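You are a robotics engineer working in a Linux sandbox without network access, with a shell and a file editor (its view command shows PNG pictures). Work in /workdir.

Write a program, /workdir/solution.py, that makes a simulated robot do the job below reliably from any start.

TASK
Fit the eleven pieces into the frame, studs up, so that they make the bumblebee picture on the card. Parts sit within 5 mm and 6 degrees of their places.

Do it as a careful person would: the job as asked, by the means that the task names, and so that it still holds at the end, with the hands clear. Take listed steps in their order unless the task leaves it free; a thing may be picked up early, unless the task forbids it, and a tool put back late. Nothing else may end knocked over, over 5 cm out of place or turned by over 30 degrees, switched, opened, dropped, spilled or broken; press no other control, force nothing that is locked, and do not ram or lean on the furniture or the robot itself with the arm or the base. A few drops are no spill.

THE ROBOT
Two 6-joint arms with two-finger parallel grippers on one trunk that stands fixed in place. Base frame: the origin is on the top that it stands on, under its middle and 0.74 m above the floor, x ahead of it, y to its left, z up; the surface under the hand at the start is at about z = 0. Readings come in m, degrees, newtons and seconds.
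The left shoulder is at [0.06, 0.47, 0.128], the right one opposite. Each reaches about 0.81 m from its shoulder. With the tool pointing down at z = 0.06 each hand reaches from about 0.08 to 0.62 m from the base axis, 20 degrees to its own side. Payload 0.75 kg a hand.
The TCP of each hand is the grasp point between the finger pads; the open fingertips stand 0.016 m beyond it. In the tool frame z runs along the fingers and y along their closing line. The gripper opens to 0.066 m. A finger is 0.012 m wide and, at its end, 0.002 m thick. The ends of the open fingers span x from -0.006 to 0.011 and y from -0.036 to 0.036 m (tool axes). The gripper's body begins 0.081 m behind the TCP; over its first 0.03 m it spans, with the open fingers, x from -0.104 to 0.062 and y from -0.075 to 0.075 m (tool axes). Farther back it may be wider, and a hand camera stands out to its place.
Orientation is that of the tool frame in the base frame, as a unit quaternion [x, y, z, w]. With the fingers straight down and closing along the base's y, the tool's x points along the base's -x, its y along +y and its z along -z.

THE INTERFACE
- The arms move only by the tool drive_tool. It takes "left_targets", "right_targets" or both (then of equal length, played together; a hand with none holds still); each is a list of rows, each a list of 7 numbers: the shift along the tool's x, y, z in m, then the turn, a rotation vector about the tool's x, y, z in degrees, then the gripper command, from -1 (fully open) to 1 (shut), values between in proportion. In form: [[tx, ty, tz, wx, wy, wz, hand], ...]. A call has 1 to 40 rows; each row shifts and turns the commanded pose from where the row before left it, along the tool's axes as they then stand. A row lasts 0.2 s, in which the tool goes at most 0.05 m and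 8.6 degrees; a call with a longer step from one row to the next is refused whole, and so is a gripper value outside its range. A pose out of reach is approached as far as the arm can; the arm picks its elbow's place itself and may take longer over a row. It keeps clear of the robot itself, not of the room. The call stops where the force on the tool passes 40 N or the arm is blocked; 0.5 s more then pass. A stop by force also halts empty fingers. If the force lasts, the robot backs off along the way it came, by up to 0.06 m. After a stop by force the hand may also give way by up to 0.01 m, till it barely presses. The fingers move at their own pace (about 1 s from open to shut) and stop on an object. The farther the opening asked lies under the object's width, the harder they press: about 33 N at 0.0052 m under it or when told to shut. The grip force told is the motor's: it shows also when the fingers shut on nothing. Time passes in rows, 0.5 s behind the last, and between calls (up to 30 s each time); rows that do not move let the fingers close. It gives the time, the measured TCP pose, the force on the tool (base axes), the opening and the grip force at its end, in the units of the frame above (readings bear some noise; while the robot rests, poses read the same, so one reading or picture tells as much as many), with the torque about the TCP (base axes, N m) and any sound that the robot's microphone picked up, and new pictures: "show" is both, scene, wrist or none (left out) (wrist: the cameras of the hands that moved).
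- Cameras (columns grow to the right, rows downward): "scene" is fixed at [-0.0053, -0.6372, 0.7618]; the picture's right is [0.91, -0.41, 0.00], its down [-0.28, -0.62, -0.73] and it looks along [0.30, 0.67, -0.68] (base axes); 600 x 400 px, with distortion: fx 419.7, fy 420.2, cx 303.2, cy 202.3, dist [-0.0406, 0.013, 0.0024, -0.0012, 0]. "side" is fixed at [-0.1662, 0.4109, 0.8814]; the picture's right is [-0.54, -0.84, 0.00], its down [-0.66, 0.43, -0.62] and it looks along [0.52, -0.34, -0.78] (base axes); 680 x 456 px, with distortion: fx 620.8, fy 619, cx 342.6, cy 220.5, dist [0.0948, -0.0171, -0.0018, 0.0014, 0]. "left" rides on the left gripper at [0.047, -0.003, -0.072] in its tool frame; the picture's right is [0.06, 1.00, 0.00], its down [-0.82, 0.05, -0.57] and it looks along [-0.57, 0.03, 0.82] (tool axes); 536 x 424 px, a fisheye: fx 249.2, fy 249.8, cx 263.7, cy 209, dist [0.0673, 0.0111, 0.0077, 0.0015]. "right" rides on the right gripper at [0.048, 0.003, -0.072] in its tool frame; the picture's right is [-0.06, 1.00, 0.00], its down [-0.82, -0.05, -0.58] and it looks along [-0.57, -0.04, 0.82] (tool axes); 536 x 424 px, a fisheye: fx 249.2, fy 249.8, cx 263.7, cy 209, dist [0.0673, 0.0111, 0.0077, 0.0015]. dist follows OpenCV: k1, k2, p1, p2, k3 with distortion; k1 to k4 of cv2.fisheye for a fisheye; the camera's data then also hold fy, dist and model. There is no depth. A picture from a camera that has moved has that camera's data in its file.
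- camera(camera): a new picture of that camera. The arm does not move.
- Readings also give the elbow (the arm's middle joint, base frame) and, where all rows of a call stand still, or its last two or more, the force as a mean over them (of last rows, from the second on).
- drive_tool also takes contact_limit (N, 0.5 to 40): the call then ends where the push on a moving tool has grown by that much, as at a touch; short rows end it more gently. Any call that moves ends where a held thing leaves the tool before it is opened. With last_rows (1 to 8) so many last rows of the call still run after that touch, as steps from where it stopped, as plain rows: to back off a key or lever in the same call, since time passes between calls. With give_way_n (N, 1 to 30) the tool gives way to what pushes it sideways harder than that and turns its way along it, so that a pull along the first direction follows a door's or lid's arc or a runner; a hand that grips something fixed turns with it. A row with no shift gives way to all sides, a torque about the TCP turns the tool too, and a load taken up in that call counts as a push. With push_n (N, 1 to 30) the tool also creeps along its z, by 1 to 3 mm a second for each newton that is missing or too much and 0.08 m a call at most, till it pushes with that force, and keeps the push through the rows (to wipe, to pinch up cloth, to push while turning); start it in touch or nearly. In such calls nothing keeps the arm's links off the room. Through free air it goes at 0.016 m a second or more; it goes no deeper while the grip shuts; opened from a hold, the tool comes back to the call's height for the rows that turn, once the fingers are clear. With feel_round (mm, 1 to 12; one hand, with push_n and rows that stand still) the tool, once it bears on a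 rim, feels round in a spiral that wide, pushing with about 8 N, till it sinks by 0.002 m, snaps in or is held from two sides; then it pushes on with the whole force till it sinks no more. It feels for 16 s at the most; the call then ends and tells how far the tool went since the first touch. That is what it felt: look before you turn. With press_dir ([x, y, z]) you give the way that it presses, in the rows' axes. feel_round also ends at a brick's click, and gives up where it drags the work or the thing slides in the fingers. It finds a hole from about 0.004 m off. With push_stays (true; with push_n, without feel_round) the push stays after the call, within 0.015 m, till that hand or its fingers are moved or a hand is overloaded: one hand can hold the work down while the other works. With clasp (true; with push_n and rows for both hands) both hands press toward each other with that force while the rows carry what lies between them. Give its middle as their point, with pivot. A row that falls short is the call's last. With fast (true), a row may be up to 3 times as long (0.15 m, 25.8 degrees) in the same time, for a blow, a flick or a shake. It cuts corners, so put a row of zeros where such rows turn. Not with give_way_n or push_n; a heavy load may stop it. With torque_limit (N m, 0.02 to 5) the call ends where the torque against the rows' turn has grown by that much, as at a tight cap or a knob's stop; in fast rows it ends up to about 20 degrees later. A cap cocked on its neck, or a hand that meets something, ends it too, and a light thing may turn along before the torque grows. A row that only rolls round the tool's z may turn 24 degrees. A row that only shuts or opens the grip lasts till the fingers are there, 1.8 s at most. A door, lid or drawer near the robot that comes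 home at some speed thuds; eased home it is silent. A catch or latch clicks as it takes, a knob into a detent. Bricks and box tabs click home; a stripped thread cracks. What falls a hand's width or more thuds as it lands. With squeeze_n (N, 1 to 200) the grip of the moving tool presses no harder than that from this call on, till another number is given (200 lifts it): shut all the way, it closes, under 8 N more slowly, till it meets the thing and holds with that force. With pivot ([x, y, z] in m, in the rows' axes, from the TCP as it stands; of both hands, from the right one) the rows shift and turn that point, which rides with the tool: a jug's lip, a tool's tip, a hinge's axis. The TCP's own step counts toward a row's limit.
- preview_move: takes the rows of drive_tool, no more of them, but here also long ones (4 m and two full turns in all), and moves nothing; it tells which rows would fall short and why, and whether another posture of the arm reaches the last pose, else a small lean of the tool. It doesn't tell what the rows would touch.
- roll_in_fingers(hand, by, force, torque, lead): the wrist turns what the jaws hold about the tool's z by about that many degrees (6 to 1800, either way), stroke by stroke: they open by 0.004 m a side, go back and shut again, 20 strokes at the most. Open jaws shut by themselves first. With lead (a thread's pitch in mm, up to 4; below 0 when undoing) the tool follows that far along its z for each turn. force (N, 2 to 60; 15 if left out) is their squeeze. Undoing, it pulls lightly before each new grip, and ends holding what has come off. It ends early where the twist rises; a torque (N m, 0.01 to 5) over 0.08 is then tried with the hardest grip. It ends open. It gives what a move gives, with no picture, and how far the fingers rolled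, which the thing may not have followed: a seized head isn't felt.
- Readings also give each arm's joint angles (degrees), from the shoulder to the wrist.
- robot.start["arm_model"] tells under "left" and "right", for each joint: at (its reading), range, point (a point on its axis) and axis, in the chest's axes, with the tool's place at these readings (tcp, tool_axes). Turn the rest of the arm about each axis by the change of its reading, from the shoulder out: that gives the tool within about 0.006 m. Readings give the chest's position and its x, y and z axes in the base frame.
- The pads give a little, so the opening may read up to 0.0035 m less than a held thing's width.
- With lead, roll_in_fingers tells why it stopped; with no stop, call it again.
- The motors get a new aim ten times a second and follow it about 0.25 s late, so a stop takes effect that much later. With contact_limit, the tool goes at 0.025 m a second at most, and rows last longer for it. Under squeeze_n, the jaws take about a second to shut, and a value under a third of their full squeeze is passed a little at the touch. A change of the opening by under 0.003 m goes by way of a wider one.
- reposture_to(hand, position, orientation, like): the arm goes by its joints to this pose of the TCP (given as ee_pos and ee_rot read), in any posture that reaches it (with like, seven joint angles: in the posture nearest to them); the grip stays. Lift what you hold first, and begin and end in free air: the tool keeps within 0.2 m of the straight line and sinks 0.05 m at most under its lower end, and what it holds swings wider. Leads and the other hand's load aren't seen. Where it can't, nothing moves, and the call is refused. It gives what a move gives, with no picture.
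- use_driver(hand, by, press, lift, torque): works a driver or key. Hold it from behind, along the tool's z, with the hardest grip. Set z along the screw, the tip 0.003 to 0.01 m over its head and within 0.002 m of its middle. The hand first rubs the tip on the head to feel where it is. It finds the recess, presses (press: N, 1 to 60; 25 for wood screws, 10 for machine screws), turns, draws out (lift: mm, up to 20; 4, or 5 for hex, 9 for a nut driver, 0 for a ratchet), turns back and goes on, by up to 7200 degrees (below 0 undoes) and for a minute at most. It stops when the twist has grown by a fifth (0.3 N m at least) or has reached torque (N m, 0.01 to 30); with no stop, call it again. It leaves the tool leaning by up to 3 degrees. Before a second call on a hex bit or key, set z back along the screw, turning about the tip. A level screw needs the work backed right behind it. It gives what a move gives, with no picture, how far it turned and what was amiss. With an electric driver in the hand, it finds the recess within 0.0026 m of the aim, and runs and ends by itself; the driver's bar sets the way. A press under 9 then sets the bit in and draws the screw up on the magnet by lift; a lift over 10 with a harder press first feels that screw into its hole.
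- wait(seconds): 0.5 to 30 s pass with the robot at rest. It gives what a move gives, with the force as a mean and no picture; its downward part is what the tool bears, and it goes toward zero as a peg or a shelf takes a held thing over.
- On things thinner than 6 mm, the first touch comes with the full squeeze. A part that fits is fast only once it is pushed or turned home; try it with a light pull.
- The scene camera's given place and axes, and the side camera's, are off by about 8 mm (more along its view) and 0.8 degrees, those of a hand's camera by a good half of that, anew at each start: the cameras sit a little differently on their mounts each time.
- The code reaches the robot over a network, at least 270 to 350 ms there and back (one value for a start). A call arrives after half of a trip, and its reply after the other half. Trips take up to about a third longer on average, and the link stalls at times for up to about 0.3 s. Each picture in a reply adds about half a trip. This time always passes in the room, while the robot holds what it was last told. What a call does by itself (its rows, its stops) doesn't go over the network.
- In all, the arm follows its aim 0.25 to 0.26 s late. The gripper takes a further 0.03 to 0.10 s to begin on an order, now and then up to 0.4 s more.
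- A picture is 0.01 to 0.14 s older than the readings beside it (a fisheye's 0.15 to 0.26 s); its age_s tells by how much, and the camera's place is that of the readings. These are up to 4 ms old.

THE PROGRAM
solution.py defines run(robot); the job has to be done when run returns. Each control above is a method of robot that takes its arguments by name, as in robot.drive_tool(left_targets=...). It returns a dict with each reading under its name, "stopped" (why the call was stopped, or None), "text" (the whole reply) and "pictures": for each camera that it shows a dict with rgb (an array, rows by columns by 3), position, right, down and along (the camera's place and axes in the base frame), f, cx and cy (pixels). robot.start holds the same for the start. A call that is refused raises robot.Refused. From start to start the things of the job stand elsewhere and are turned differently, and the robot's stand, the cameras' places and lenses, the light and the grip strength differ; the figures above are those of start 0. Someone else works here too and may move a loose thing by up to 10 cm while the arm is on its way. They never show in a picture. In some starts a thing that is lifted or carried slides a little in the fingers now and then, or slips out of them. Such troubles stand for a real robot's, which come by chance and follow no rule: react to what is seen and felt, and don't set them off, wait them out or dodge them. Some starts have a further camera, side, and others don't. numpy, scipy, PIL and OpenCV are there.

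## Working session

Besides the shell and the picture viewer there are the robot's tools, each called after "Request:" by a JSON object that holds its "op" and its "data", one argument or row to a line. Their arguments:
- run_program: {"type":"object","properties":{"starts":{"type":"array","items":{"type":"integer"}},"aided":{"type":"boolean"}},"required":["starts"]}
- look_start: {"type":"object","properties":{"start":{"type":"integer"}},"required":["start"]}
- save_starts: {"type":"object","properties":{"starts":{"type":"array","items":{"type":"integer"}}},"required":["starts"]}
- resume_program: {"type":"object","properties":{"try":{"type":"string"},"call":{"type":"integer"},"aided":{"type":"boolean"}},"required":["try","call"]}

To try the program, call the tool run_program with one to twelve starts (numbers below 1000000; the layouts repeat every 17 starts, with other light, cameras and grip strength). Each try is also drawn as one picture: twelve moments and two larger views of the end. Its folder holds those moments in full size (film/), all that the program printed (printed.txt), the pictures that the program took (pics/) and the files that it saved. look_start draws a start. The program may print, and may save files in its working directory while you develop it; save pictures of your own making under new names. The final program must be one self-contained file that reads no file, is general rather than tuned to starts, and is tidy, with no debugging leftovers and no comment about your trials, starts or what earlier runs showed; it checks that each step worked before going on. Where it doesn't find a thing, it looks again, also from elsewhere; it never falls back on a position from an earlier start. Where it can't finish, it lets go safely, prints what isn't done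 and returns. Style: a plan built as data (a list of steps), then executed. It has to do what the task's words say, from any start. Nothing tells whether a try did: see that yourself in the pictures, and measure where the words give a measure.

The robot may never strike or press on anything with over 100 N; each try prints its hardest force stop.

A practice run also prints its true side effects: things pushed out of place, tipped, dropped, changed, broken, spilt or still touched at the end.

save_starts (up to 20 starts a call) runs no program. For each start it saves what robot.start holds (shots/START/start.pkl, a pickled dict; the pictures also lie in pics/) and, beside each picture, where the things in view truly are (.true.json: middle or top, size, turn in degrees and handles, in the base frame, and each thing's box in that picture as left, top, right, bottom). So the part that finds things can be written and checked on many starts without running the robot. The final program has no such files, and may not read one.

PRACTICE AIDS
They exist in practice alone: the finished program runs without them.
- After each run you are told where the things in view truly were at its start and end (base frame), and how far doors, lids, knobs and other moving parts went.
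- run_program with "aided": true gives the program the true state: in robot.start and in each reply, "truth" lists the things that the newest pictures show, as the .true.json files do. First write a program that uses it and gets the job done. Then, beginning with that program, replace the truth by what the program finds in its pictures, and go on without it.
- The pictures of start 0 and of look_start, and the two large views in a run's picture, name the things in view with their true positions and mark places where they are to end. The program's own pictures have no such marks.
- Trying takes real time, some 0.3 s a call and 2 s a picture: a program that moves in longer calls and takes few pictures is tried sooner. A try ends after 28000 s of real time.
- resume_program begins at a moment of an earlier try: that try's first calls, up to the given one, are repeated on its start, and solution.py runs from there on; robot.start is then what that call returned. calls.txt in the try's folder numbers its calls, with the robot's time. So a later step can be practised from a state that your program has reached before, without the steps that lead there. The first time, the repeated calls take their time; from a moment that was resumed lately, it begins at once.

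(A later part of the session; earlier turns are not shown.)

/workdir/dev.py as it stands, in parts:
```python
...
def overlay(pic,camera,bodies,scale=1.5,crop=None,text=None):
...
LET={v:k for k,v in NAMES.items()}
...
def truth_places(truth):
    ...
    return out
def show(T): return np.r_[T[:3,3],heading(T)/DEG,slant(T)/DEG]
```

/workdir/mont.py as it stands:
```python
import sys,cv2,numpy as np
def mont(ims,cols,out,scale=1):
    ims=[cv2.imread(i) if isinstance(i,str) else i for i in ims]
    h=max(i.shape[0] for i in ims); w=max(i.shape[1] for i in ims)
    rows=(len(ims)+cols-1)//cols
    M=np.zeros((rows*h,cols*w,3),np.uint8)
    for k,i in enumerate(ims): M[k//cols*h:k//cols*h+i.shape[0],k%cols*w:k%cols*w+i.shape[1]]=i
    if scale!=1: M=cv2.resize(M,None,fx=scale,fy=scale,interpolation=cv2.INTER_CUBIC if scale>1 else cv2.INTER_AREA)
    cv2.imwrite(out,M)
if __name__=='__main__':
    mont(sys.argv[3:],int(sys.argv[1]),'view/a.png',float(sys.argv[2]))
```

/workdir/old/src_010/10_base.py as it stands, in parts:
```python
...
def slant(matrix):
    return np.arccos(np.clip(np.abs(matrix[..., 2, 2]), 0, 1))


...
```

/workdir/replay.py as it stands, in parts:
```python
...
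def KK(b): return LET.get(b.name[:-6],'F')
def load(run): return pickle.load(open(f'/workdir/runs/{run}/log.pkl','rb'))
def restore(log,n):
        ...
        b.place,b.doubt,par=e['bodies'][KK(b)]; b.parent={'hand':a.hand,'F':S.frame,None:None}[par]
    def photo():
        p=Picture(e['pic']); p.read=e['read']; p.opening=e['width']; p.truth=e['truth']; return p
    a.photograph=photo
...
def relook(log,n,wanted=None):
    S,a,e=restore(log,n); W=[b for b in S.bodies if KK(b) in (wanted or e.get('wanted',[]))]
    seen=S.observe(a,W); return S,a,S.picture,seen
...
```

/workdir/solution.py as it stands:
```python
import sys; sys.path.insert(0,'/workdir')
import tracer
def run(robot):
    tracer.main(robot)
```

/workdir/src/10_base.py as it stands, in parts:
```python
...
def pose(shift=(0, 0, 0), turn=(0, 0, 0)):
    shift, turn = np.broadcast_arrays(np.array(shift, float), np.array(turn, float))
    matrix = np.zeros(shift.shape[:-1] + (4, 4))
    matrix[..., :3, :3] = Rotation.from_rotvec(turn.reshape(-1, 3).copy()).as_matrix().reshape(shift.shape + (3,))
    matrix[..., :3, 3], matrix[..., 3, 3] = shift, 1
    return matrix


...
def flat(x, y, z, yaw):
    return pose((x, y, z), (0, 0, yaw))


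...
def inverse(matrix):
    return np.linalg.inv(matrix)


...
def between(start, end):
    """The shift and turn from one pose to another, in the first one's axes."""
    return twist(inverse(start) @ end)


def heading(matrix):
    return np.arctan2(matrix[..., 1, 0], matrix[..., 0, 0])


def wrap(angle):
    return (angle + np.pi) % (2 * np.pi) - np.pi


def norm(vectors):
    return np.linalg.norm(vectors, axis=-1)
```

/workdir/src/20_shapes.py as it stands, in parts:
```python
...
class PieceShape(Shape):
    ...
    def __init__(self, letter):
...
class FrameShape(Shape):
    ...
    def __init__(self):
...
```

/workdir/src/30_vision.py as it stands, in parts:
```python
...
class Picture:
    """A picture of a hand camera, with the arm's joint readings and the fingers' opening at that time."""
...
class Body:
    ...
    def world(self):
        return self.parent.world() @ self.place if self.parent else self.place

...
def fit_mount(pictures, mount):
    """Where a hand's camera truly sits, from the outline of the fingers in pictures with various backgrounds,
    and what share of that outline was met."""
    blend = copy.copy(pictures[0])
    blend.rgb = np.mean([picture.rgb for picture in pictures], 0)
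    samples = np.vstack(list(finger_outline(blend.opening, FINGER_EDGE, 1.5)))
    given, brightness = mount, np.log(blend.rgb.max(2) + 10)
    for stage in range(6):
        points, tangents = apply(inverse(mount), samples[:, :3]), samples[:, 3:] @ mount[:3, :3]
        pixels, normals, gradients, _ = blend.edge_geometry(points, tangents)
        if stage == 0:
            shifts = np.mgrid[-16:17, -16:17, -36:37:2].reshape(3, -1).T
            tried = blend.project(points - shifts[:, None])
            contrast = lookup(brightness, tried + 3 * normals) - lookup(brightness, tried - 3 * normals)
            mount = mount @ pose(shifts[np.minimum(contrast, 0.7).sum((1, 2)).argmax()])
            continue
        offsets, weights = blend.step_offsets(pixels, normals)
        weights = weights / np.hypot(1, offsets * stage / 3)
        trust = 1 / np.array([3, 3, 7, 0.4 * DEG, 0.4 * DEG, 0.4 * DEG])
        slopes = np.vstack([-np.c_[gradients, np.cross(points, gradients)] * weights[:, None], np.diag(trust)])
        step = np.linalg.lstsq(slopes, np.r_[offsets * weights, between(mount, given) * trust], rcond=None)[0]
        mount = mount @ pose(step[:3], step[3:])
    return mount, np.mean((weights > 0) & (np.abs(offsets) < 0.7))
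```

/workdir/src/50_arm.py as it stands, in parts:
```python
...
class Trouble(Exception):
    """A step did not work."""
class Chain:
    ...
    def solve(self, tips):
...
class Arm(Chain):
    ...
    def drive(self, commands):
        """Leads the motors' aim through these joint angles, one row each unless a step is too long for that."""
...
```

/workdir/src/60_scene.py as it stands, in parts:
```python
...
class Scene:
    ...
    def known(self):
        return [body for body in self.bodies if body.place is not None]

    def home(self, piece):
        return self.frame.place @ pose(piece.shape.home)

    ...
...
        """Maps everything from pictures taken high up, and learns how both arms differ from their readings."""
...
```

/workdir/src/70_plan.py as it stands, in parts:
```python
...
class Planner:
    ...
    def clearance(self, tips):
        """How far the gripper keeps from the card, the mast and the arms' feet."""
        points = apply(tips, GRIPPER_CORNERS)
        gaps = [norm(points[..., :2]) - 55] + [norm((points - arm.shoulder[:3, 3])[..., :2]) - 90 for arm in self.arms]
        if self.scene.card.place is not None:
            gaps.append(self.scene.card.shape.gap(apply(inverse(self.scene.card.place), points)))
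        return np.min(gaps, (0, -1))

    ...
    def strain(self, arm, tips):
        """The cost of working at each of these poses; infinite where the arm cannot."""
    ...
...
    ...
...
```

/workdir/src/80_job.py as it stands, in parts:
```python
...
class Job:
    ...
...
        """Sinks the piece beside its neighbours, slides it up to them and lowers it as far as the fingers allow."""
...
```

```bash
        return (np.abs(points[:, :2]) - INNER).max(), points[:, 2].max() - FLOOR

    def prepare(self, arm, picture):
        arm.expect(picture.read)
        picture.eye = arm.camera.world()
        for outline in finger_outline(picture.opening, FINGER_COVER, 4):
            picture.hide(apply(inverse(arm.camera.place), outline[:, :3]))
        picture.classify()

    def free(self, body, place, others):
        """Whether a piece at this pose leaves the room alone that other bodies fill."""
        if body is self.frame:
            return True
        inside = apply(place, np.insert(body.shape.studs, 2, BODY / 2, 1))
        return all(np.mean(other.shape.gap(apply(inverse(other.world()), inside)) < -1) < 0.15
                   for other in [*others, self.card] if other.place is not None)

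    def candidates(self, overhead, body, feet):
        """The poses at which the colours in a picture suit a body best."""
        if body is self.frame:
            spots = spots_within((110, -260), (560, 260), 2)
            tries = overhead.search(body.shape, spots, np.arange(0, 180, 3) * DEG, BOARD_TOP, 2)
            tries += [(score, place @ about(Z, np.pi)) for score, place in tries]
        else:
            tries = [entry for foot in feet for entry in overhead.search(
                body.shape, overhead.colourful_spots(foot + BODY), np.arange(0, 360, 7.5) * DEG, foot, 3)]
        return [place for score, place in tries if score > max(0.25, 0.7 * max(entry[0] for entry in tries))]

    def find(self, picture, overhead, body, feet, scenery=()):
        """Searches a whole picture for a body. Gives the merit and the pose that its edges bear out best, or None."""
        found = []
        for place in self.candidates(overhead, body, feet):
            trial = Body(body.shape, place, ANYHOW)
            riders = [Body(other.shape, other.place, parent=trial) for other in self.bodies if other.parent is body]
            around = [other for other in scenery if norm((other.world() - place)[:3, 3]) < other.shape.radius + 70]
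            counts = fit(picture, Body(None, picture.eye), [trial, *riders, *around], {trial: place}, (6, 4, 2, 0, 0))
            expected, met = counts[:len(riders) + 1].sum(0)
            merit = overhead.pictures[0].agreement(body.shape.marks, trial.place) * (met / max(expected, 50)) ** 2
            if merit > 0.3 and self.free(body, trial.place, [other for other in scenery if other not in self.unsure]):
                found.append((merit, trial.place))
        return max(found, key=lambda entry: entry[0], default=None)

    def match(self, arm, picture, bodies, reaches, starts=()):
        """Fits the hand and the bodies together, leaving out those that fail. Gives the ones that show and
        the ones that should but do not. The frame counts as showing when a piece in it does."""
        arm.expect(picture.read)
        failed, beliefs = [], {link: link.place for body in [arm.hand, *bodies] for link in body.chain()}
        while bodies:
            counts = fit(picture, arm.camera, bodies, beliefs, reaches, [s for s in starts if s[0] in bodies])
            showing = {link for body, count in zip(bodies, counts) if shows(count) for link in body.chain()}
            bad = [body for body, count in zip(bodies, counts) if count[0] >= 30 and body not in showing]
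            if showing and not bad:
                arm.correct(picture.read)
                picture.eye = arm.camera.world()
                return [body for body in self.bodies if body in showing], failed
            for body in beliefs:
                body.place = beliefs[body]
            failed += bad
            bodies = [body for body in bodies if bad and body not in bad]
        return [], failed

    def observe(self, arm, wanted=()):
        """Takes a picture and brings the map up to date. What is wanted, or is not where it was, is searched
        for. Gives the bodies that show."""
        picture = arm.photograph()
        self.prepare(arm, picture)
        span = 110 + arm.hand.place[2, 3]
        near = [body for body in self.known() if norm((body.world() - arm.hand.place)[:2, 3]) < span + body.shape.radius]
        seen, failed = self.match(arm, picture, near, WIDE)
        starts = {}
        for body in self.bodies:
            if body not in seen and (body in wanted or body in failed) and body.parent not in starts:
                scenery = [other for other in near if body not in other.chain()]
                feet = (body.world()[2, 3],) if body.parent is arm.hand else FEET
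                found = self.find(picture, Overhead([picture.without(scenery)]), body, feet, scenery)
                if found:
                    if body.place is None:
                        self.enter(body, found[1])
                    starts[body] = inverse(body.parent.world()) @ found[1] if body.parent else found[1]
        if starts:
            seen = self.match(arm, picture, list(dict.fromkeys([*near, *starts])), NARROW, starts.items())[0]
        for body in seen:
            self.unsure.discard(body)
            if body is self.frame:
                body.doubt = STANDING_STILL
            elif body.parent is not arm.hand:
                in_frame = self.frame.place is not None and max(self.footprint(body)) < LEVEL
                body.attach(*((self.frame, IN_FRAME) if in_frame else (None, LYING)))
        return seen

    def enter(self, body, place):
        """Puts a body on the map."""
        body.place = flat(*place[:2, 3], BOARD_TOP if body is self.frame else place[2, 3], heading(place))
        body.doubt = JUST_FOUND * ([1, 1, 0.02, 0.1, 0.1, 1] if body is self.frame else 1)

    def sightings(self, shots):
        """What pictures from high up show, as far as they agree: (merit, body, arm, readings, pose from the hand)."""
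        found = []
        for arm, picture in shots:
            self.prepare(arm, picture)
            overhead = Overhead([picture])
            entries = [(self.find(picture, overhead, body, FEET[:1]), body) for body in self.bodies]
            found += [(*entry, body, arm, picture) for entry, body in entries if entry]
        found.sort(key=lambda entry: -entry[0])
        best = {body: place for _, place, body, *_ in found[::-1]}
        for merit, place, body, arm, picture in found:
            if body is self.frame and abs(wrap(heading(place) - heading(best[body]))) > np.pi / 2:
                place = place @ about(Z, np.pi)
            if norm((place - best[body])[:2, 3]) < 90 and abs(wrap(heading(place) - heading(best[body]))) < 20 * DEG:
                yield merit, body, arm, picture.read, arm.camera.place @ inverse(picture.eye) @ place

    def survey(self, arms, shots):
        """Maps everything from pictures taken high up, and learns how both arms differ from their readings."""
        sightings = list(self.sightings(shots))
        if not sightings:
            raise Trouble("neither the frame nor a piece can be seen")
        merits, bodies, seers, reads, from_hand = map(np.array, zip(*sightings))
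        same = (bodies[:, None] == bodies) * merits ** 4
        same /= same.sum(1, keepdims=True)

        def placed(errors):
            tips = [arm.forward(reads + error) for arm, error in zip(arms, errors.reshape(-1, 6))]
            places = np.where((seers == arms[0])[:, None, None], *tips) @ from_hand
            means = np.einsum("ab,bij->aij", same, places)
            feet = np.where(bodies == self.frame, BOARD_TOP, np.clip(means[:, 2, 3], 0, BOARD_TOP))
            return pose(np.c_[means[:, :2, 3], feet]) @ about(Z, heading(means)), places

        def misfit(errors):
            misses = between(*placed(errors)) / doubt(3, 3, 2, 1) * merits[:, None]
            usual = [np.linalg.cholesky(np.linalg.inv(arm.covariance)).T @ error
                     for arm, error in zip(arms, errors.reshape(-1, 6))]
            return np.r_[misses.ravel(), np.ravel(usual)]

        errors = least_squares(misfit, np.zeros(6 * len(arms)), loss="soft_l1", x_scale=DEG).x
        for arm, error in zip(arms, errors.reshape(-1, 6)):
            arm.error, arm.covariance = error, arm.covariance / 30
        for arm, picture in shots:
            picture.eye = arm.forward(picture.read + arm.error) @ arm.camera.place
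        overhead = Overhead([picture for _, picture in shots])
        for body, low, high, stride, spread in ((self.board, (130, -150), (480, 150), 2, 20),
                                                (self.card, (300, -200), (700, 200), 1, 30)):
            yaws = np.arange(-90 - spread, -90 + spread, 1.5) * DEG
            body.place = overhead.search(body.shape, spots_within(low, high, stride), yaws, 0)[0][1]
        for body, place in zip(bodies, placed(errors)[0]):
            if body.place is None and self.free(body, place, self.known()):
                self.enter(body, place)
                self.unsure.discard(body)


E
python - <<'E'
def sub(path, a, b):
    s=open(path).read(); assert s.count(a)==1,(path,a,s.count(a)); open(path,'w').write(s.replace(a,b))
p='/workdir/src/70_plan.py'
sub(p,'PICK_ROOM, RELEASE_ROOM = 9.0, 4.0      # how far each finger stands off the piece\n','PICK_ROOM, TIGHT_ROOM = 9.0, 4.0        # how far each finger stands off the piece, as a rule and at the least\nNEARLY_SHUT = 2.0                       # the opening for nudging\n')
sub(p,'''JOINT_LOW, JOINT_HIGH = np.array([[-165, -90, 5, -110, 22, -166], [165, 66, 165, 110, 120, 166]]) * DEG''','''JOINT_LOW, JOINT_HIGH = np.array([[-165, -90, 30, -110, 22, -166], [165, 66, 165, 110, 120, 166]]) * DEG''')
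sub(p,'''def finger_points(openings):
    right = FINGER_CORNERS + np.multiply.outer(openings, Y / 2)[..., None, :]
    return np.concatenate([right, right * [1, -1, 1]], -2)
''','''def finger_points(tips, openings):
    right = FINGER_CORNERS + np.multiply.outer(openings, Y / 2)[..., None, :]
    return apply(tips, np.concatenate([right, right * [1, -1, 1]], -2))
''')
sub(p,'''        return self.gap(finger_points(openings) @ np.swapaxes(tips[..., :3, :3], -1, -2) + tips[..., None, :3, 3], piece).min(-1)
''','''        return self.gap(finger_points(tips, openings), piece).min(-1)
''')
sub(p,'2 * RELEASE_ROOM)]','2 * TIGHT_ROOM)]')
s=open(p).read()
a=s.index('    def rests(self, piece):'); b=s.index('    def route(self, arm, goal):')
s=s[:a]+'''    def room_to_lie(self, piece, places):
        return self.gap(apply(places, piece.shape.underside[::3]) + 14 * Z, piece).min(-1)

    def rests(self, piece):
        """Poses where the piece could be set down, level and clear of everything."""
        spots = spots_within((90, -250), (430, 250), 10)
        places = (pose(np.insert(spots, 2, 0, 1))[:, None] @ about(Z, np.arange(0, 360, 30) * DEG)).reshape(-1, 4, 4)
        outline = apply(places, piece.shape.underside[::3])
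        beyond = (np.abs(apply(inverse(self.scene.board.place), outline)[..., :2]) - BOARD).max(-1)
        on_board = beyond.max(1) < -BOARD_RIM - 8
        clear = (self.room_to_lie(piece, places) > 14) & (norm(outline[..., :2]).min(1) > 75)
        return (pose(np.outer(on_board, BOARD_TOP * Z)) @ places)[clear & (on_board | (beyond.min(1) > 8))]

    def nearest_rest(self, arm, piece, grasp):
        rests = self.rests(piece)
        costs = self.strain(arm, rests @ grasp) + norm((rests - piece.world())[:, :2, 3]) / 100
        if not np.isfinite(costs).any():
            raise Trouble(f"there is no room to set the {piece.name} down")
        return rests[costs.argmin()]

    def choose_grip(self, piece, shunned):
        """The best grip, or None. It takes the piece home if it serves well at both ends, else to a rest on the way."""
        grasps, widths, costs = list_grasps(piece.shape)
        source, home = piece.world(), self.scene.home(piece)
        openings = widths + 2 * np.array([[PICK_ROOM], [TIGHT_ROOM]])
        gaps = np.array([self.finger_gap(piece, source @ grasps, opening) for opening in openings])
        crowding = np.where(gaps > 0.5, np.maximum(3 - gaps, 0), np.inf) + [[0], [5]]
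        picking = costs + crowding.min(0)
        for grasp in shunned:
            picking += 1.5 * (norm((grasps - grasp)[:, :3, 3]) < 1) * (grasps[:, :3, 0] @ grasp[:3, 0] > 0.7)
        fitting = costs + self.release_height(piece, home @ grasps, widths) / 6 + 50 * (np.abs(grasps[:, 2, 1]) > 0.1)
        first = np.array([picking + self.strain(arm, source @ grasps) for arm in self.arms])
        last = np.array([fitting + 2 * self.strain(arm, home @ grasps) for arm in self.arms])
        totals, rests = (first + last - costs)[None], []
        if totals.min() > first.min() + last.min() + SETTING_DOWN:
            rests = self.rests(piece)
            stopping = np.stack([self.strain(arm, rests[:, None] @ grasps) for arm in self.arms], 1)
            onward = (stopping + last).min((1, 2)) + SETTING_DOWN
            totals = np.r_[totals, first + stopping + onward[:, None, None]]
        if not np.isfinite(totals.min()):
            return None
        stop, arm, k = np.unravel_index(totals.argmin(), totals.shape)
        return Grip(self.arms[arm], grasps[k], widths[k], openings[crowding[:, k].argmin(), k], [None, *rests][stop])

    def choose_nudge(self, piece):
        """An arm, a pose beside the piece for its shut fingers, and the stroke that shoves the piece toward home."""
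        place, home, options = piece.world(), self.scene.home(piece), []
        for (edge, inward), arm in itertools.product(piece.shape.sides(), self.arms):
            spot, bearing = apply(place, edge), np.arctan2(*(place[:2, :3] @ inward)[::-1])
            course, outward = about(Z, bearing)[:3, 0], (spot - arm.shoulder[:3, 3]) * [1, 1, 0]
            gain = min((apply(home, edge) - spot) @ course, 25)
            if gain > 1:
                depths, tilts, flips = np.mgrid[3:14:2, 0:31:15, -90:91:180].reshape(3, -1)
                turns = about(np.cross(outward, Z) / norm(outward), tilts * DEG) @ about(Z, bearing + flips * DEG) @ DOWN
                starts, stroke = pose(spot - 14 * course - np.outer(depths, Z)) @ turns, (gain + 11.5) * course
                gaps = [self.finger_gap(piece, pose(share * stroke) @ starts, NEARLY_SHUT) for share in (0, 0.5, 1)]
                own = piece.shape.gap(apply(inverse(place), finger_points(starts, NEARLY_SHUT))).min(1)
                costs = self.strain(arm, starts) + tilts / 15 + np.abs(depths - 6) / 4 - gain
                costs[(np.min(gaps, 0) < 1.2) | (own < 1.5)] = np.inf
                options.append((costs.min(), arm, starts[costs.argmin()], stroke))
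        cost, *nudge = min(options, key=lambda option: option[0], default=(np.inf,))
        if not np.isfinite(cost):
            raise Trouble(f"no hand can grip or nudge the {piece.name} where it lies")
        return nudge

'''+s[b:]
s=s.replace("        DEBUG.append(best[0])\n","").replace("DEBUG=[]\n","\n\n")
s=s.replace("np.mgrid[-4:4.1:0.25, -4:4.1:0.25]","np.mgrid[-9:9.1:0.33, -9:9.1:0.33]")
s=s.replace('''def finger_points(''','''class Grip(NamedTuple):
    arm: Arm
    grasp: np.ndarray           # the hand's pose in the piece's axes
    width: float
    opening: float
    rest: np.ndarray | None     # where the piece is set down if it does not go straight home


def finger_points(''',1)
open(p,'w').write(s)
sub('/workdir/src/10_base.py','import itertools\n','import itertools\nfrom typing import NamedTuple\n')
E
cat > src/80_job.py <<'E'
# ---------------------------------------------------------------- doing the job

# Fingertips for looking over the table (x, y toward the arm's own side, z) and the hand's tilt in degrees.
SURVEY_VIEWS = [(170, 300, 270, -12), (290, 280, 270, 2), (410, 320, 240, 14), (300, 90, 220, 12)]
FURTHER_VIEWS = [(520, 330, 170, 20), (430, 110, 170, 22), (170, 90, 200, 0), (110, 250, 170, -15), (330, 480, 220, 0)]
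PARKED = (260, 450, 200, 0)
# Tolerances of a move: sideways, height, tilt and yaw.
ROUGH = np.array([2.0, 2.0, 1.5 * DEG, 1.5 * DEG])
GRIPPING = np.array([1.2, 0.8, 1.2 * DEG, 1.2 * DEG])
FITTING = np.array([0.7, 1.2, 0.8 * DEG, 0.5 * DEG])
# How far a piece may lie from its home (shift, turn) while later ones can still push it there, and in the end.
MEANWHILE, FINALLY = (5.5, 5 * DEG), (4.3, 5 * DEG)
# Heights of a piece's underside over the frame's floor: above the other pieces, and between them but above the rim.
HOVER, SLIDE = BODY + STUD + 4, 12.5
OFF_THE_RIM = 1.2
ATTEMPTS = 12


def view_pose(arm, x, y, z, tilt_deg):
    return pose((x, np.copysign(y, arm.shoulder[1, 3]), z), (0, -tilt_deg * DEG, 0)) @ DOWN


def succeeds(action, *arguments):
    try:
        action(*arguments)
    except Trouble as trouble:
        print(f"Trouble: {trouble}.")
        return False
    return True


class Job:
    def __init__(self, robot):
        self.arms = [Arm(robot, side) for side in ("right", "left")]
        self.scene = Scene()
        self.planner = Planner(self.scene, self.arms)
        self.parked = set()
        self.attempts = {}      # left for each piece whose turn has come
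        self.shunned = {piece: [] for piece in self.scene.pieces.values()}

    # ---- moving and looking

    def rise(self, arm):
        """Straight up to travelling height, the first bit with care."""
        start = arm.tip()
        height = BOARD_TOP + BODY - GRASP_DEPTH + LOOKOUT - start[2, 3]
        if height > 25:
            arm.reach(within_reach(arm, raised(start, 20)), ROUGH, tries=1)
        if height > 8:
            arm.follow(within_reach(arm, raised(start, height))[None])

    def move(self, arm, goal, opening):
        self.rise(arm)
        arm.opening = opening
        arm.follow(self.planner.route(arm, within_reach(arm, goal)))

    def park(self, arm):
        if arm not in self.parked:
            self.move(arm, view_pose(arm, *PARKED), WIDEST)
            self.parked.add(arm)

    def travel(self, arm, goal, opening):
        for other in self.arms:
            if other is not arm:
                self.park(other)
        self.parked.discard(arm)
        self.move(arm, goal, opening)

    def look(self, arm, *wanted):
        seen = self.scene.observe(arm, wanted)
        for body in wanted:
            if body not in seen:
                raise Trouble(f"the {body.name} does not show")

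    def locate(self, body):
        """Looks for a body, first where it was last, then from one viewpoint after another."""
        views = [(arm, view_pose(arm, *view)) for arm in self.arms for view in SURVEY_VIEWS + FURTHER_VIEWS]
        if body.place is not None:
            x, y = body.world()[:2, 3]
            close = [(arm, pose((x + ahead, y, z), (0, -tilt * DEG, 0)) @ DOWN)
                     for ahead, z, tilt in ((30, 130, 10), (-30, 110, 20)) for arm in self.arms
                     if arm.stretch(pose((x, y, 130)) @ DOWN) < LONGEST + 80]
            views.sort(key=lambda view: norm(view[1][:2, 3] - (x, y)))
            views = sorted(close, key=lambda view: view[0] in self.parked) + views
        for arm, tip in views:
            tip = within_reach(arm, tip)
            if self.planner.allowed(arm, tip) and self.planner.clearance(tip) > 20:
                self.travel(arm, tip, WIDEST)
                if body in self.scene.observe(arm, [body]):
                    return
        raise Trouble(f"the {body.name} is nowhere to be seen")

    def look_again(self, arm, piece, planned):
        """Makes sure that the piece still lies about where a plan has it."""
        self.look(arm, piece)
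        change = between(planned, piece.world())
        if norm(change[:3]) > 15 or norm(change[3:]) > 8 * DEG:
            raise Trouble(f"the {piece.name} is not where it was seen before")

    # ---- handling one piece

    def pick(self, piece, grip):
        arm, planned = grip.arm, piece.world()
        self.travel(arm, raised(planned @ grip.grasp, LOOKOUT), grip.opening)
        for height, tolerances, tries in ((15, ROUGH, 2), (0, GRIPPING, 4)):
            self.look_again(arm, piece, planned)
            tip = piece.world() @ grip.grasp
            if self.planner.finger_gap(piece, tip, grip.opening) < -0.5:
                raise Trouble(f"the fingers have no room beside the {piece.name}")
            arm.reach(raised(tip, height), tolerances, tries=tries)
        arm.grip(0)
        if not grip.width - 6 < arm.width < grip.width + 3:
            raise Trouble(f"the fingers missed the {piece.name}")
        piece.attach(arm.hand, HELD)
        self.rise(arm)
        self.look(arm, piece)

    def steer(self, arm, piece, goal, tolerances):
        """Brings the held piece to a pose in the frame's axes, checking by eye."""
        frame = self.scene.frame
        for _ in range(3):
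            arm.reach(frame.place @ goal, tolerances, piece.place)
            before = frame.place
            self.look(arm, piece, frame)
            if norm((frame.place - before)[:2, 3]) > 15:
                raise Trouble("the frame has moved")
            if np.all(np.abs(between(frame.place @ goal, piece.world())) < 1.4 * np.repeat(tolerances, [2, 1, 2, 1])):
                return

    def insert(self, piece, grip):
        """Sinks the piece beside its neighbours, slides it up to them and lowers it as far as the fingers allow."""
        arm, scene, frame, shape = grip.arm, self.scene, self.scene.frame, piece.shape
        at_rim = np.sign(shape.home[:2]) * (np.abs(shape.home[:2]) + shape.half > INNER - 2)
        aim = pose(shape.home - np.r_[OFF_THE_RIM * at_rim, 0])
        for _ in range(3):
            above = raised(frame.place @ aim @ inverse(piece.place), LOOKOUT)
            self.travel(arm, above, 0)
            self.look(arm, piece, frame)
            if norm((frame.place @ aim @ inverse(piece.place) - above)[:2, 3]) < 20:
                break
        for _ in range(5):
            entry, room = self.planner.entry(piece, frame.place @ aim)
            entry = inverse(frame.place) @ entry
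            self.steer(arm, piece, raised(entry, HOVER), FITTING * [np.clip(room / 2.5, 0.5, 1.5), 1, 1, 1])
            arm.reach(frame.place @ raised(entry, SLIDE), ROUGH * [1, 0.7, 1, 1], piece.place, 2)
            if room < 2 or scene.footprint(piece)[1] > BODY - 1:
                self.look(arm, piece, frame)
                if scene.footprint(piece)[1] > BODY - 1:
                    continue
            self.steer(arm, piece, raised(aim, SLIDE), FITTING)
            if scene.footprint(piece)[0] > -0.3:
                continue
            tip = frame.place @ aim @ inverse(piece.place)
            level = min(max(self.planner.release_height(piece, tip[None], grip.width)[0], 1), SLIDE)
            if level < SLIDE - 3:
                arm.reach(frame.place @ raised(aim, level), ROUGH, piece.place, 2)
            if scene.footprint(piece)[1] < level + 4:
                return self.release(arm, piece, scene.home(piece)[2, 3])
        raise Trouble(f"the {piece.name} does not go in")

    def set_down(self, piece, grip, rest=None):
        arm = grip.arm
        if rest is None:
            rest = self.planner.nearest_rest(arm, piece, grip.grasp)
        self.travel(arm, raised(rest @ grip.grasp, LOOKOUT), 0)
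        self.scene.observe(arm)
        if self.planner.room_to_lie(piece, rest) < 3:
            raise Trouble(f"something is in the way of the {piece.name}")
        for height in (10, 1):
            arm.reach(raised(rest @ grip.grasp, height), ROUGH, tries=2)
        self.release(arm, piece, rest[2, 3])

    def release(self, arm, piece, foot):
        """Opens the fingers and lifts them clear. The piece is taken to lie below where it hung, at the height of foot."""
        if piece.parent is arm.hand:
            place = piece.world()
            piece.parent, piece.place, piece.doubt = None, flat(*place[:2, 3], foot, heading(place)), LYING
        self.scene.unsure.add(piece)
        if arm.opening == 0:
            arm.grip(arm.width + 2 * TIGHT_ROOM + 1)
        self.rise(arm)

    def give_up(self, piece, grip):
        """Frees the hand: a piece that it still holds is set down in a clear spot."""
        arm = grip.arm
        if arm.holds():
            succeeds(arm.grip, 0)
        for _ in range(3):
            if piece.parent is arm.hand and arm.holds():
                succeeds(self.set_down, piece, grip)
        self.release(arm, piece, BOARD_TOP)

    def carry(self, piece, grip):
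        """Takes the piece one stage on: home, or to a rest where it can be gripped better."""
        try:
            self.pick(piece, grip)
            if grip.rest is None:
                self.insert(piece, grip)
            else:
                self.set_down(piece, grip, grip.rest)
        except Trouble:
            self.shunned[piece].append(grip.grasp)
            self.give_up(piece, grip)
            raise
        self.scene.observe(grip.arm, [piece])

    def nudge(self, piece):
        arm, start, stroke = self.planner.choose_nudge(piece)
        planned = piece.world()
        self.travel(arm, raised(start, LOOKOUT), WIDEST)
        self.look_again(arm, piece, planned)
        start = pose((piece.world() - planned)[:3, 3]) @ start
        self.scene.unsure.add(piece)
        arm.grip(NEARLY_SHUT)
        for tip in (raised(start, 15), start, pose(stroke) @ start, pose(0.7 * stroke) @ start):
            arm.reach(tip, GRIPPING, tries=2)
        self.rise(arm)

    def advance(self, piece, limits):
        """Looks for the piece if need be, and does the next thing that brings it nearer to its home."""
        for body in (piece, self.scene.frame):
            if body in self.scene.unsure:
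                self.locate(body)
        if not self.seated(piece, limits):
            grip = self.planner.choose_grip(piece, self.shunned[piece])
            if grip:
                self.carry(piece, grip)
            else:
                self.nudge(piece)

    def seated(self, piece, limits):
        if piece in self.scene.unsure or piece.parent is not self.scene.frame:
            return False
        return norm((piece.place[:3, 3] - piece.shape.home)[:2]) < limits[0] and abs(heading(piece.place)) < limits[1]

    def settle(self, limits):
        """Works on the pieces whose turn has come, the topmost first, till all are seated or given up."""
        scene = self.scene
        while wrong := [piece for piece, left in self.attempts.items() if left and not self.seated(piece, limits)]:
            piece = max(wrong, key=lambda piece: np.inf if piece in scene.unsure else piece.world()[2, 3])
            self.attempts[piece] -= 1
            if not succeeds(self.advance, piece, limits):
                scene.unsure |= {piece, scene.frame}

    # ---- the steps of the plan

    def wake(self):
        for arm in self.arms:
            succeeds(arm.take_command)

    def survey(self):
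        """Looks over the table with both hands, finds how their cameras sit, and maps what lies there."""
        shots = []
        for arm in self.arms:
            pictures = []
            for views in (SURVEY_VIEWS, FURTHER_VIEWS[2:]):
                for view in views:
                    self.travel(arm, view_pose(arm, *view), WIDEST)
                    pictures.append(arm.photograph())
                mount, quality = fit_mount(pictures, arm.camera.place)
                if quality > 0.7:
                    break
            else:
                raise Trouble(f"the {arm.side} camera does not show its fingers")
            arm.camera.place = mount
            shots += [(arm, picture) for picture in pictures]
        self.scene.survey(self.arms, shots)

    def find_missing(self):
        for body in self.scene.bodies:
            if body.place is None:
                succeeds(self.locate, body)
        if self.scene.frame.place is None:
            raise Trouble("there is no frame to fill")

    def fit_in(self, letter):
        self.attempts[self.scene.pieces[letter]] = ATTEMPTS
        self.settle(MEANWHILE)

    def inspect(self):
        """Looks at every piece once more and puts right what is not in its place."""
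        self.scene.unsure |= set(self.attempts)
        self.attempts = dict.fromkeys(self.attempts, ATTEMPTS // 3)
        self.settle(FINALLY)

    def clear_away(self):
        for arm in self.arms:
            if not succeeds(self.park, arm):
                succeeds(self.park, arm)

    def report(self):
        wrong = [piece.name for piece in self.scene.pieces.values() if not self.seated(piece, FINALLY)]
        print(f"Not done: not seen in place: {', '.join(wrong)}." if wrong else "All eleven pieces lie in their places.")


# In this order every piece can be slid up to its neighbours from a free side.
PLAN = [(Job.wake,), (Job.survey,), (Job.find_missing,), *((Job.fit_in, letter) for letter in "NPOBMTGLSCH"),
        (Job.inspect,)]


def run(robot):
    job = Job(robot)
    for step, *arguments in PLAN:
        if not any(succeeds(step, job, *arguments) for _ in range(2)):
            break
    job.clear_away()
    job.report()
E
python --version; cat > build.py <<'E'
import glob,sys
s='\n\n\n'.join(open(f).read().strip('\n') for f in sorted(glob.glob('/workdir/src/*.py')))+'\n'
open(sys.argv[1] if len(sys.argv)>1 else '/workdir/solution.py','w').write(s); print(s.count('\n'),'lines')
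E
python build.py /tmp/s.py; python -m pyflakes /tmp/s.py 2>&1 | head
```

```text
Python 3.13.15
1537 lines
python3.13: No module named pyflakes
```

```bash
cd /workdir; export OMP_NUM_THREADS=1 OPENBLAS_NUM_THREADS=1
cat > tracer.py <<'E'
"""development wrapper: runs src with logging and optional staged drops"""
from dev import *
import dev, traceback, os
LOG=[]; TR={}; STATE={'t':0}; FAULTS={}
def K(b): return LET.get(b.name[:-6],'F')
def say(*a): print('%6.1f'%STATE['t'],*a,file=STATE['out'],flush=True)
_call=Arm.call
def call(a,control,**k):
    r=_call(a,control,**k); STATE['t']=r.get('time',STATE['t']); STATE['reply']=r
    if r.get('sound'): say('    sound',r['sound'])
    return r
Arm.call=call
_photo=Arm.photograph
def photograph(a):
    p=_photo(a); r=STATE['reply']; STATE['picture']=p; p.counts={}
    p.truth=truth_places(r.get('truth') or []); TR.update(p.truth); STATE['n']=STATE.get('n',0)+1
    S=STATE['job'].scene
    LOG.append(dict(tag='pic',n=STATE['n'],side=a.side,pic=p.data,read=p.read,width=a.width,truth=p.truth,raw=r.get('truth'),error=a.error,cov=a.covariance,last=a.last_seen,mount=a.camera.place,card=S.card.place,board=S.board.place,unsure=[K(b) for b in S.unsure],
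        bodies={K(b):(b.place,b.doubt,'hand' if b.parent is a.hand else 'F' if b.parent is S.frame else None) for b in S.bodies}))
    return p
Arm.photograph=photograph
_fit=dev.fit
def fit_(picture,camera,bodies,*a):
    c=_fit(picture,camera,bodies,*a)
    if camera.parent: picture.counts=dict(zip(bodies,c))
    return c
dev.fit=fit_
_obs=Scene.observe
def observe(S,a,wanted=()):
    t=time.time(); e0=a.tip(); LOG_n=len(LOG); seen=_obs(S,a,wanted); p=STATE['picture']; LOG[LOG_n]['wanted']=[K(b) for b in wanted]
    txt=' '.join('%s%s%d/%d'%(K(b),'' if b in seen else '!',c[1],c[0]) for b,c in p.counts.items() if c[0]>0)
    extra=''
    for b in wanted:
        if b is not S.frame and b in seen and S.frame.place is not None:
            off=between(S.home(b),b.world()); off[3:]/=DEG
            if norm(off[:2])<40:
                extra+=' off %s'%off.round(1)
                if K(b) in p.truth and 'F' in TR: o=between(TR['F']@pose(b.shape.home),p.truth[K(b)]); extra+=' true %s'%np.r_[o[:3],o[5]/DEG].round(1)
            if b.parent is a.hand and 'grasp' in STATE: o=between(STATE['grasp'],inverse(b.place)); o[3:]/=DEG; extra+=' held %s'%o.round(1)
        elif b not in seen: extra+=' MISSING %s'%K(b)+(' true %s'%show(p.truth[K(b)]).round(0) if K(b) in p.truth else '')
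    say('  look#%d'%STATE['n'],a.side[0],txt,'hand moved %s'%(a.tip()-e0)[:3,3].round(1),extra,'%.1fs'%(time.time()-t))
    try:
        os.makedirs('ov',exist_ok=True); cv2.imwrite('ov/%03d.jpg'%STATE['n'],overlay(p,a.camera,[b for b in S.known() if b in p.counts or b in wanted],1.2,text='#%d '%STATE['n']+txt))
    except Exception as e: say('overlay',e)
    return seen
Scene.observe=observe
_shift=Arm.shift_joints
def shift(a,change,**k):
    b,c0=a.read,a.command; d=_shift(a,change,**k); STATE['shifts']=STATE.get('shifts',0)+1
    LOG.append(dict(tag='shift',side=a.side,before=b,c0=c0,change=change,after=a.read,c1=a.command,force=STATE['reply'][a.side+'_contact_force'],width=a.width)); return d
Arm.shift_joints=shift
_reach=Arm.reach
def reach(a,goal,tol,rider=np.eye(4),tries=4):
    n=STATE.get('shifts',0); _reach(a,goal,tol,rider,tries); o=between(pose(goal[:3,3]),a.tip()@rider@inverse(goal)@pose(goal[:3,3])); o[3:]/=DEG
    say('    reach z%.0f: %d steps, miss %s'%(goal[2,3],STATE.get('shifts',0)-n,o.round(1)))
Arm.reach=reach
_choose=Planner.choose_grip
def choose(P,piece,shunned):
    G=_choose(P,piece,shunned)
    if G is None: say('NOGRIP',K(piece),show(piece.world()).round(0)); return G
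    g=STATE['grasp']=G.grasp; STATE['piece']=piece; tip=(piece.world()@g)[None]
    say('PLAN',K(piece),G.arm.side,'w%d'%G.width,'at',g[:2,3],'tilt %.0f lean %.0f'%(np.arcsin(g[2,0])/DEG,np.arcsin(g[2,1])/DEG),'cost %.1f'%P.strain(G.arm,tip)[0],'open %d card %.0f from'%(G.opening,P.clearance(tip)[0]),show(piece.world()).round(0),'home' if G.rest is None else show(G.rest))
    return G
Planner.choose_grip=choose
_cn=Planner.choose_nudge
def cn(P,piece):
    arm,start,stroke=_cn(P,piece); say('NUDGE',K(piece),arm.side,'start in piece',(inverse(piece.world())@start)[:3,3].round(1),'slant %.0f'%show(start)[4],'stroke',stroke.round(1)); return arm,start,stroke
Planner.choose_nudge=cn
_entry=Planner.entry
def entry(P,piece,home):
    e,room=_entry(P,piece,home); say('    entry',between(home,e)[:2].round(1),'room %.1f'%room); return e,room
Planner.entry=entry
_grip=Arm.grip
def grip(a,o): _grip(a,o); say('    grip %.0f -> %.1f'%(o,a.width),STATE['reply'].get(a.side+'_gripper_force'))
Arm.grip=grip
def tinit(s,m): Exception.__init__(s,m); say('TROUBLE',m)
Trouble.__init__=tinit
_J=Job.__init__
def jinit(j,robot): _J(j,robot); STATE['job']=j
Job.__init__=jinit
_insp=Job.inspect
def inspect(j): say('INSPECT'); _insp(j)
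# ---- staged drops: FAULTS[letter] = ('route', share) | ('at', dx, dy, z, yaw)
def let_fall(a,commands=None):
    a.opening=min(a.width+5,WIDEST); a.drive(commands if commands is not None else [a.command]*3); a.opening=0.001; a.drive([a.command]); a.opening=0
    raise Trouble('staged drop')
_follow=Arm.follow
def follow(a,tips):
    p=STATE.get('piece'); f=p and p.parent is a.hand and len(tips)>3 and FAULTS.get(K(p))
    if f and f[0]=='route':
        del FAULTS[K(p)]; C=[g-a.friction.lag(g,0) for g in a.solve(tips)-a.error]; n=max(1,min(len(C)-2,int(f[1]*len(C))))
        a.drive(C[:n]); let_fall(a,C[n:n+3])
    _follow(a,tips)
Arm.follow=follow
_steer=Job.steer
def steer(j,a,p,goal,tol):
    f=FAULTS.get(K(p))
    if f and f[0]=='at':
        del FAULTS[K(p)]; _steer(j,a,p,pose(p.shape.home)@flat(f[1],f[2],max(f[3],HOVER),f[4]*DEG),ROUGH)
        if f[3]<HOVER: a.reach(j.scene.home(p)@flat(f[1],f[2],f[3],f[4]*DEG),ROUGH,p.place,2)
        let_fall(a)
    _steer(j,a,p,goal,tol)
Job.steer=steer
def main(robot,plan=None,faults=None):
    STATE['out']=open('trace.txt','w'); LOG.append(dict(tag='start',start=robot.start))
    if plan is not None: PLAN[:]=plan
    PLAN[:]=[(inspect,) if s[0] is _insp else s for s in PLAN]
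    if faults: FAULTS.update(faults(int(os.getcwd().split('start')[-1]))); say('FAULTS',FAULTS)
    try: dev.run(robot)
    except Exception: traceback.print_exc(file=sys.stdout)
    finally:
        pickle.dump(LOG,open('log.pkl','wb')); j=STATE['job']; S=j.scene
        print('t=%.0f'%STATE['t'],'pics',STATE.get('n'))
        say('END',*['%s%s'%(k,np.r_[between(pose(p.shape.home),p.place)[:3],heading(p.place)/DEG].round(1)) for k,p in S.pieces.items() if p.parent is S.frame])
E
python - <<'E'
def sub(path, a, b):
    s=open(path).read(); assert s.count(a)==1,(path,a,s.count(a)); open(path,'w').write(s.replace(a,b))
sub('dev.py','def show(T):','def slant(M): return np.arccos(np.clip(np.abs(M[...,2,2]),0,1))\ndef show(T):')
sub('replay.py',"p=Picture(e['pic']); p.read=e['read']; p.opening=e['width']; p.truth=e['truth']; return p","p=S.picture=Picture(e['pic'],e['read'],e['width']); p.truth=e['truth']; return p")
sub('replay.py',"    def photo():","    S.unsure={b for b in S.bodies if KK(b) in e.get('unsure','')}\n    def photo():")
E
cat > t23.py <<'E'
# offline: survey + planner on a logged run, relooks, nudge planning
from replay import *
log=load(sys.argv[1])
class R: start=log[0]['start']
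job=Job(R); shots=[]; t=time.time()
for a in job.arms:
    P=[Picture(e['pic'],e['read'],e['width']) for e in log if e['tag']=='pic' and e['side']==a.side][:4]
    a.camera.place,q=fit_mount(P,a.camera.place); shots+=[(a,p) for p in P]
print('mount',time.time()-t)
job.scene.survey(job.arms,shots); print('survey',time.time()-t)
T={}
for e in log[::-1]:
    if e['tag']=='pic' and e['n']<=8: T.update(e['truth'])
S=job.scene
for b in S.bodies: print(KK(b),show(b.place)-show(T[KK(b)]) if b.place is not None else None,end='; ')
for k in 'NH':
    G=job.planner.choose_grip(S.pieces[k],[]); print('\n',k,G.arm.side,G.width,G.opening,G.rest,time.time()-t)
for n in map(int,sys.argv[2:]):
    t=time.time(); S,a,p,seen=relook(log,n); print(n,''.join(map(KK,seen)),time.time()-t)
    P=Planner(S,job.arms)
    for b in seen:
        if b.parent is S.frame and norm(b.place[:2,3]-b.shape.home[:2])>3:
            t=time.time(); print(KK(b),P.choose_grip(b,[]) is None); arm,start,stroke=P.choose_nudge(b); print(arm.side,show(inverse(b.world())@start),stroke,time.time()-t)
E
python t23.py 010_start10 78 106 117 125
```

```text
Traceback (most recent call last):
  File "/workdir/t23.py", line 8, in <module>
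    a.camera.place,q=fit_mount(P,a.camera.place); shots+=[(a,p) for p in P]
                     ~~~~~~~~~^^^^^^^^^^^^^^^^^^
  File "/workdir/src/30_vision.py", line 278, in fit_mount
    contrast = lookup(brightness, tried + 3 * normals) - lookup(brightness, tried - 3 * normals)
               ~~~~~~^^^^^^^^^^^^^^^^^^^^^^^^^^^^^^^^^
  File "/workdir/src/30_vision.py", line 41, in lookup
    parts = [cv2.remap(layers[..., k:k + 4], places, None, cv2.INTER_LINEAR, borderMode=cv2.BORDER_REPLICATE)
             ~~~~~~~~~^^^^^^^^^^^^^^^^^^^^^^^^^^^^^^^^^^^^^^^^^^^^^^^^^^^^^^^^^^^^^^^^^^^^^^^^^^^^^^^^^^^^^^^
cv2.error: OpenCV(4.12.0) /io/opencv/modules/imgproc/src/imgwarp.cpp:1713: error: (-215:Assertion failed) dst.cols < SHRT_MAX && dst.rows < SHRT_MAX && src.cols < SHRT_MAX && src.rows < SHRT_MAX in function 'remap'
```

```bash
cd /workdir; export OMP_NUM_THREADS=1 OPENBLAS_NUM_THREADS=1; sed -i 's/-36:37:2\]/-36:37:3]/' src/30_vision.py; python t23.py 010_start10 78 106 117 125
```

```text
mount 1.8074431419372559
survey 14.981316328048706
F [-1.25 -1.16  0.   -0.13  0.  ]; H [-3.41 -1.1  -0.39  1.08  0.  ]; C [-0.79 -0.79  2.42 -0.48  0.  ]; S [-3.07 -1.9   0.    0.83 -0.  ]; L [-3.69  0.    0.   -0.64  0.  ]; G [ 1.4  -0.89  0.   -0.6   0.  ]; P [  -3.45   -1.36   -0.21 -359.72    0.  ]; T [-1.88 -0.6  -3.22  0.36 -0.  ]; O [ 0.06  0.22 -0.55  0.3   0.  ]; M [-3.64 -1.89  0.    0.25  0.  ]; B [-4.5  -0.66  1.87 -0.19  0.  ]; N [-3.61 -1.19 -0.84  0.19  0.  ]; 
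 N left 23.0 41.0 None 15.457149744033813

 H left 23.0 41.0 None 15.968965291976929
78 L 0.4904453754425049
106 FCSLGPTOMN 0.39110422134399414
C True
left [-37.51 -24.    11.02  90.     0.07] [ -2.58 -16.61   0.  ] 0.4512302875518799
117 FHCSGT 0.3215179443359375
C TrueTraceback (most recent call last):
  File "/workdir/t23.py", line 23, in <module>
    t=time.time(); print(KK(b),P.choose_grip(b,[]) is None); arm,start,stroke=P.choose_nudge(b); print(arm.side,show(inverse(b.world())@start),stroke,time.time()-t)
                                                                              ~~~~~~~~~~~~~~^^^
  File "/workdir/src/70_plan.py", line 165, in choose_nudge
    raise Trouble(f"no hand can grip or nudge the {piece.name} where it lies")
dev.Trouble: no hand can grip or nudge the chunky piece where it lies
```

```bash
cd /workdir
cat > wrap.py <<'E'
import sys; sys.path.insert(0,'/workdir')
import tracer, numpy as np
def faults(start):
    r=np.random.default_rng(start); F={}
    a,b,c,d=r.permutation(list('POBMTGLSC'))[:4]
    F[a]=('route',round(r.uniform(.3,.95),2))
    F[b]=('at',*r.uniform(-25,25,2).round(),60,round(r.uniform(-8,8)))
    F[c]=('at',*r.uniform(-7,7,2).round(),22,round(r.uniform(-3,3)))
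    if start%2: F['H']=('at',-round(r.uniform(2,7)),round(r.uniform(0,6)),12.5,0)
    return F
def run(robot):
    tracer.main(robot,faults=faults)
E
cp wrap.py solution.py
```

```text
(no output)
```

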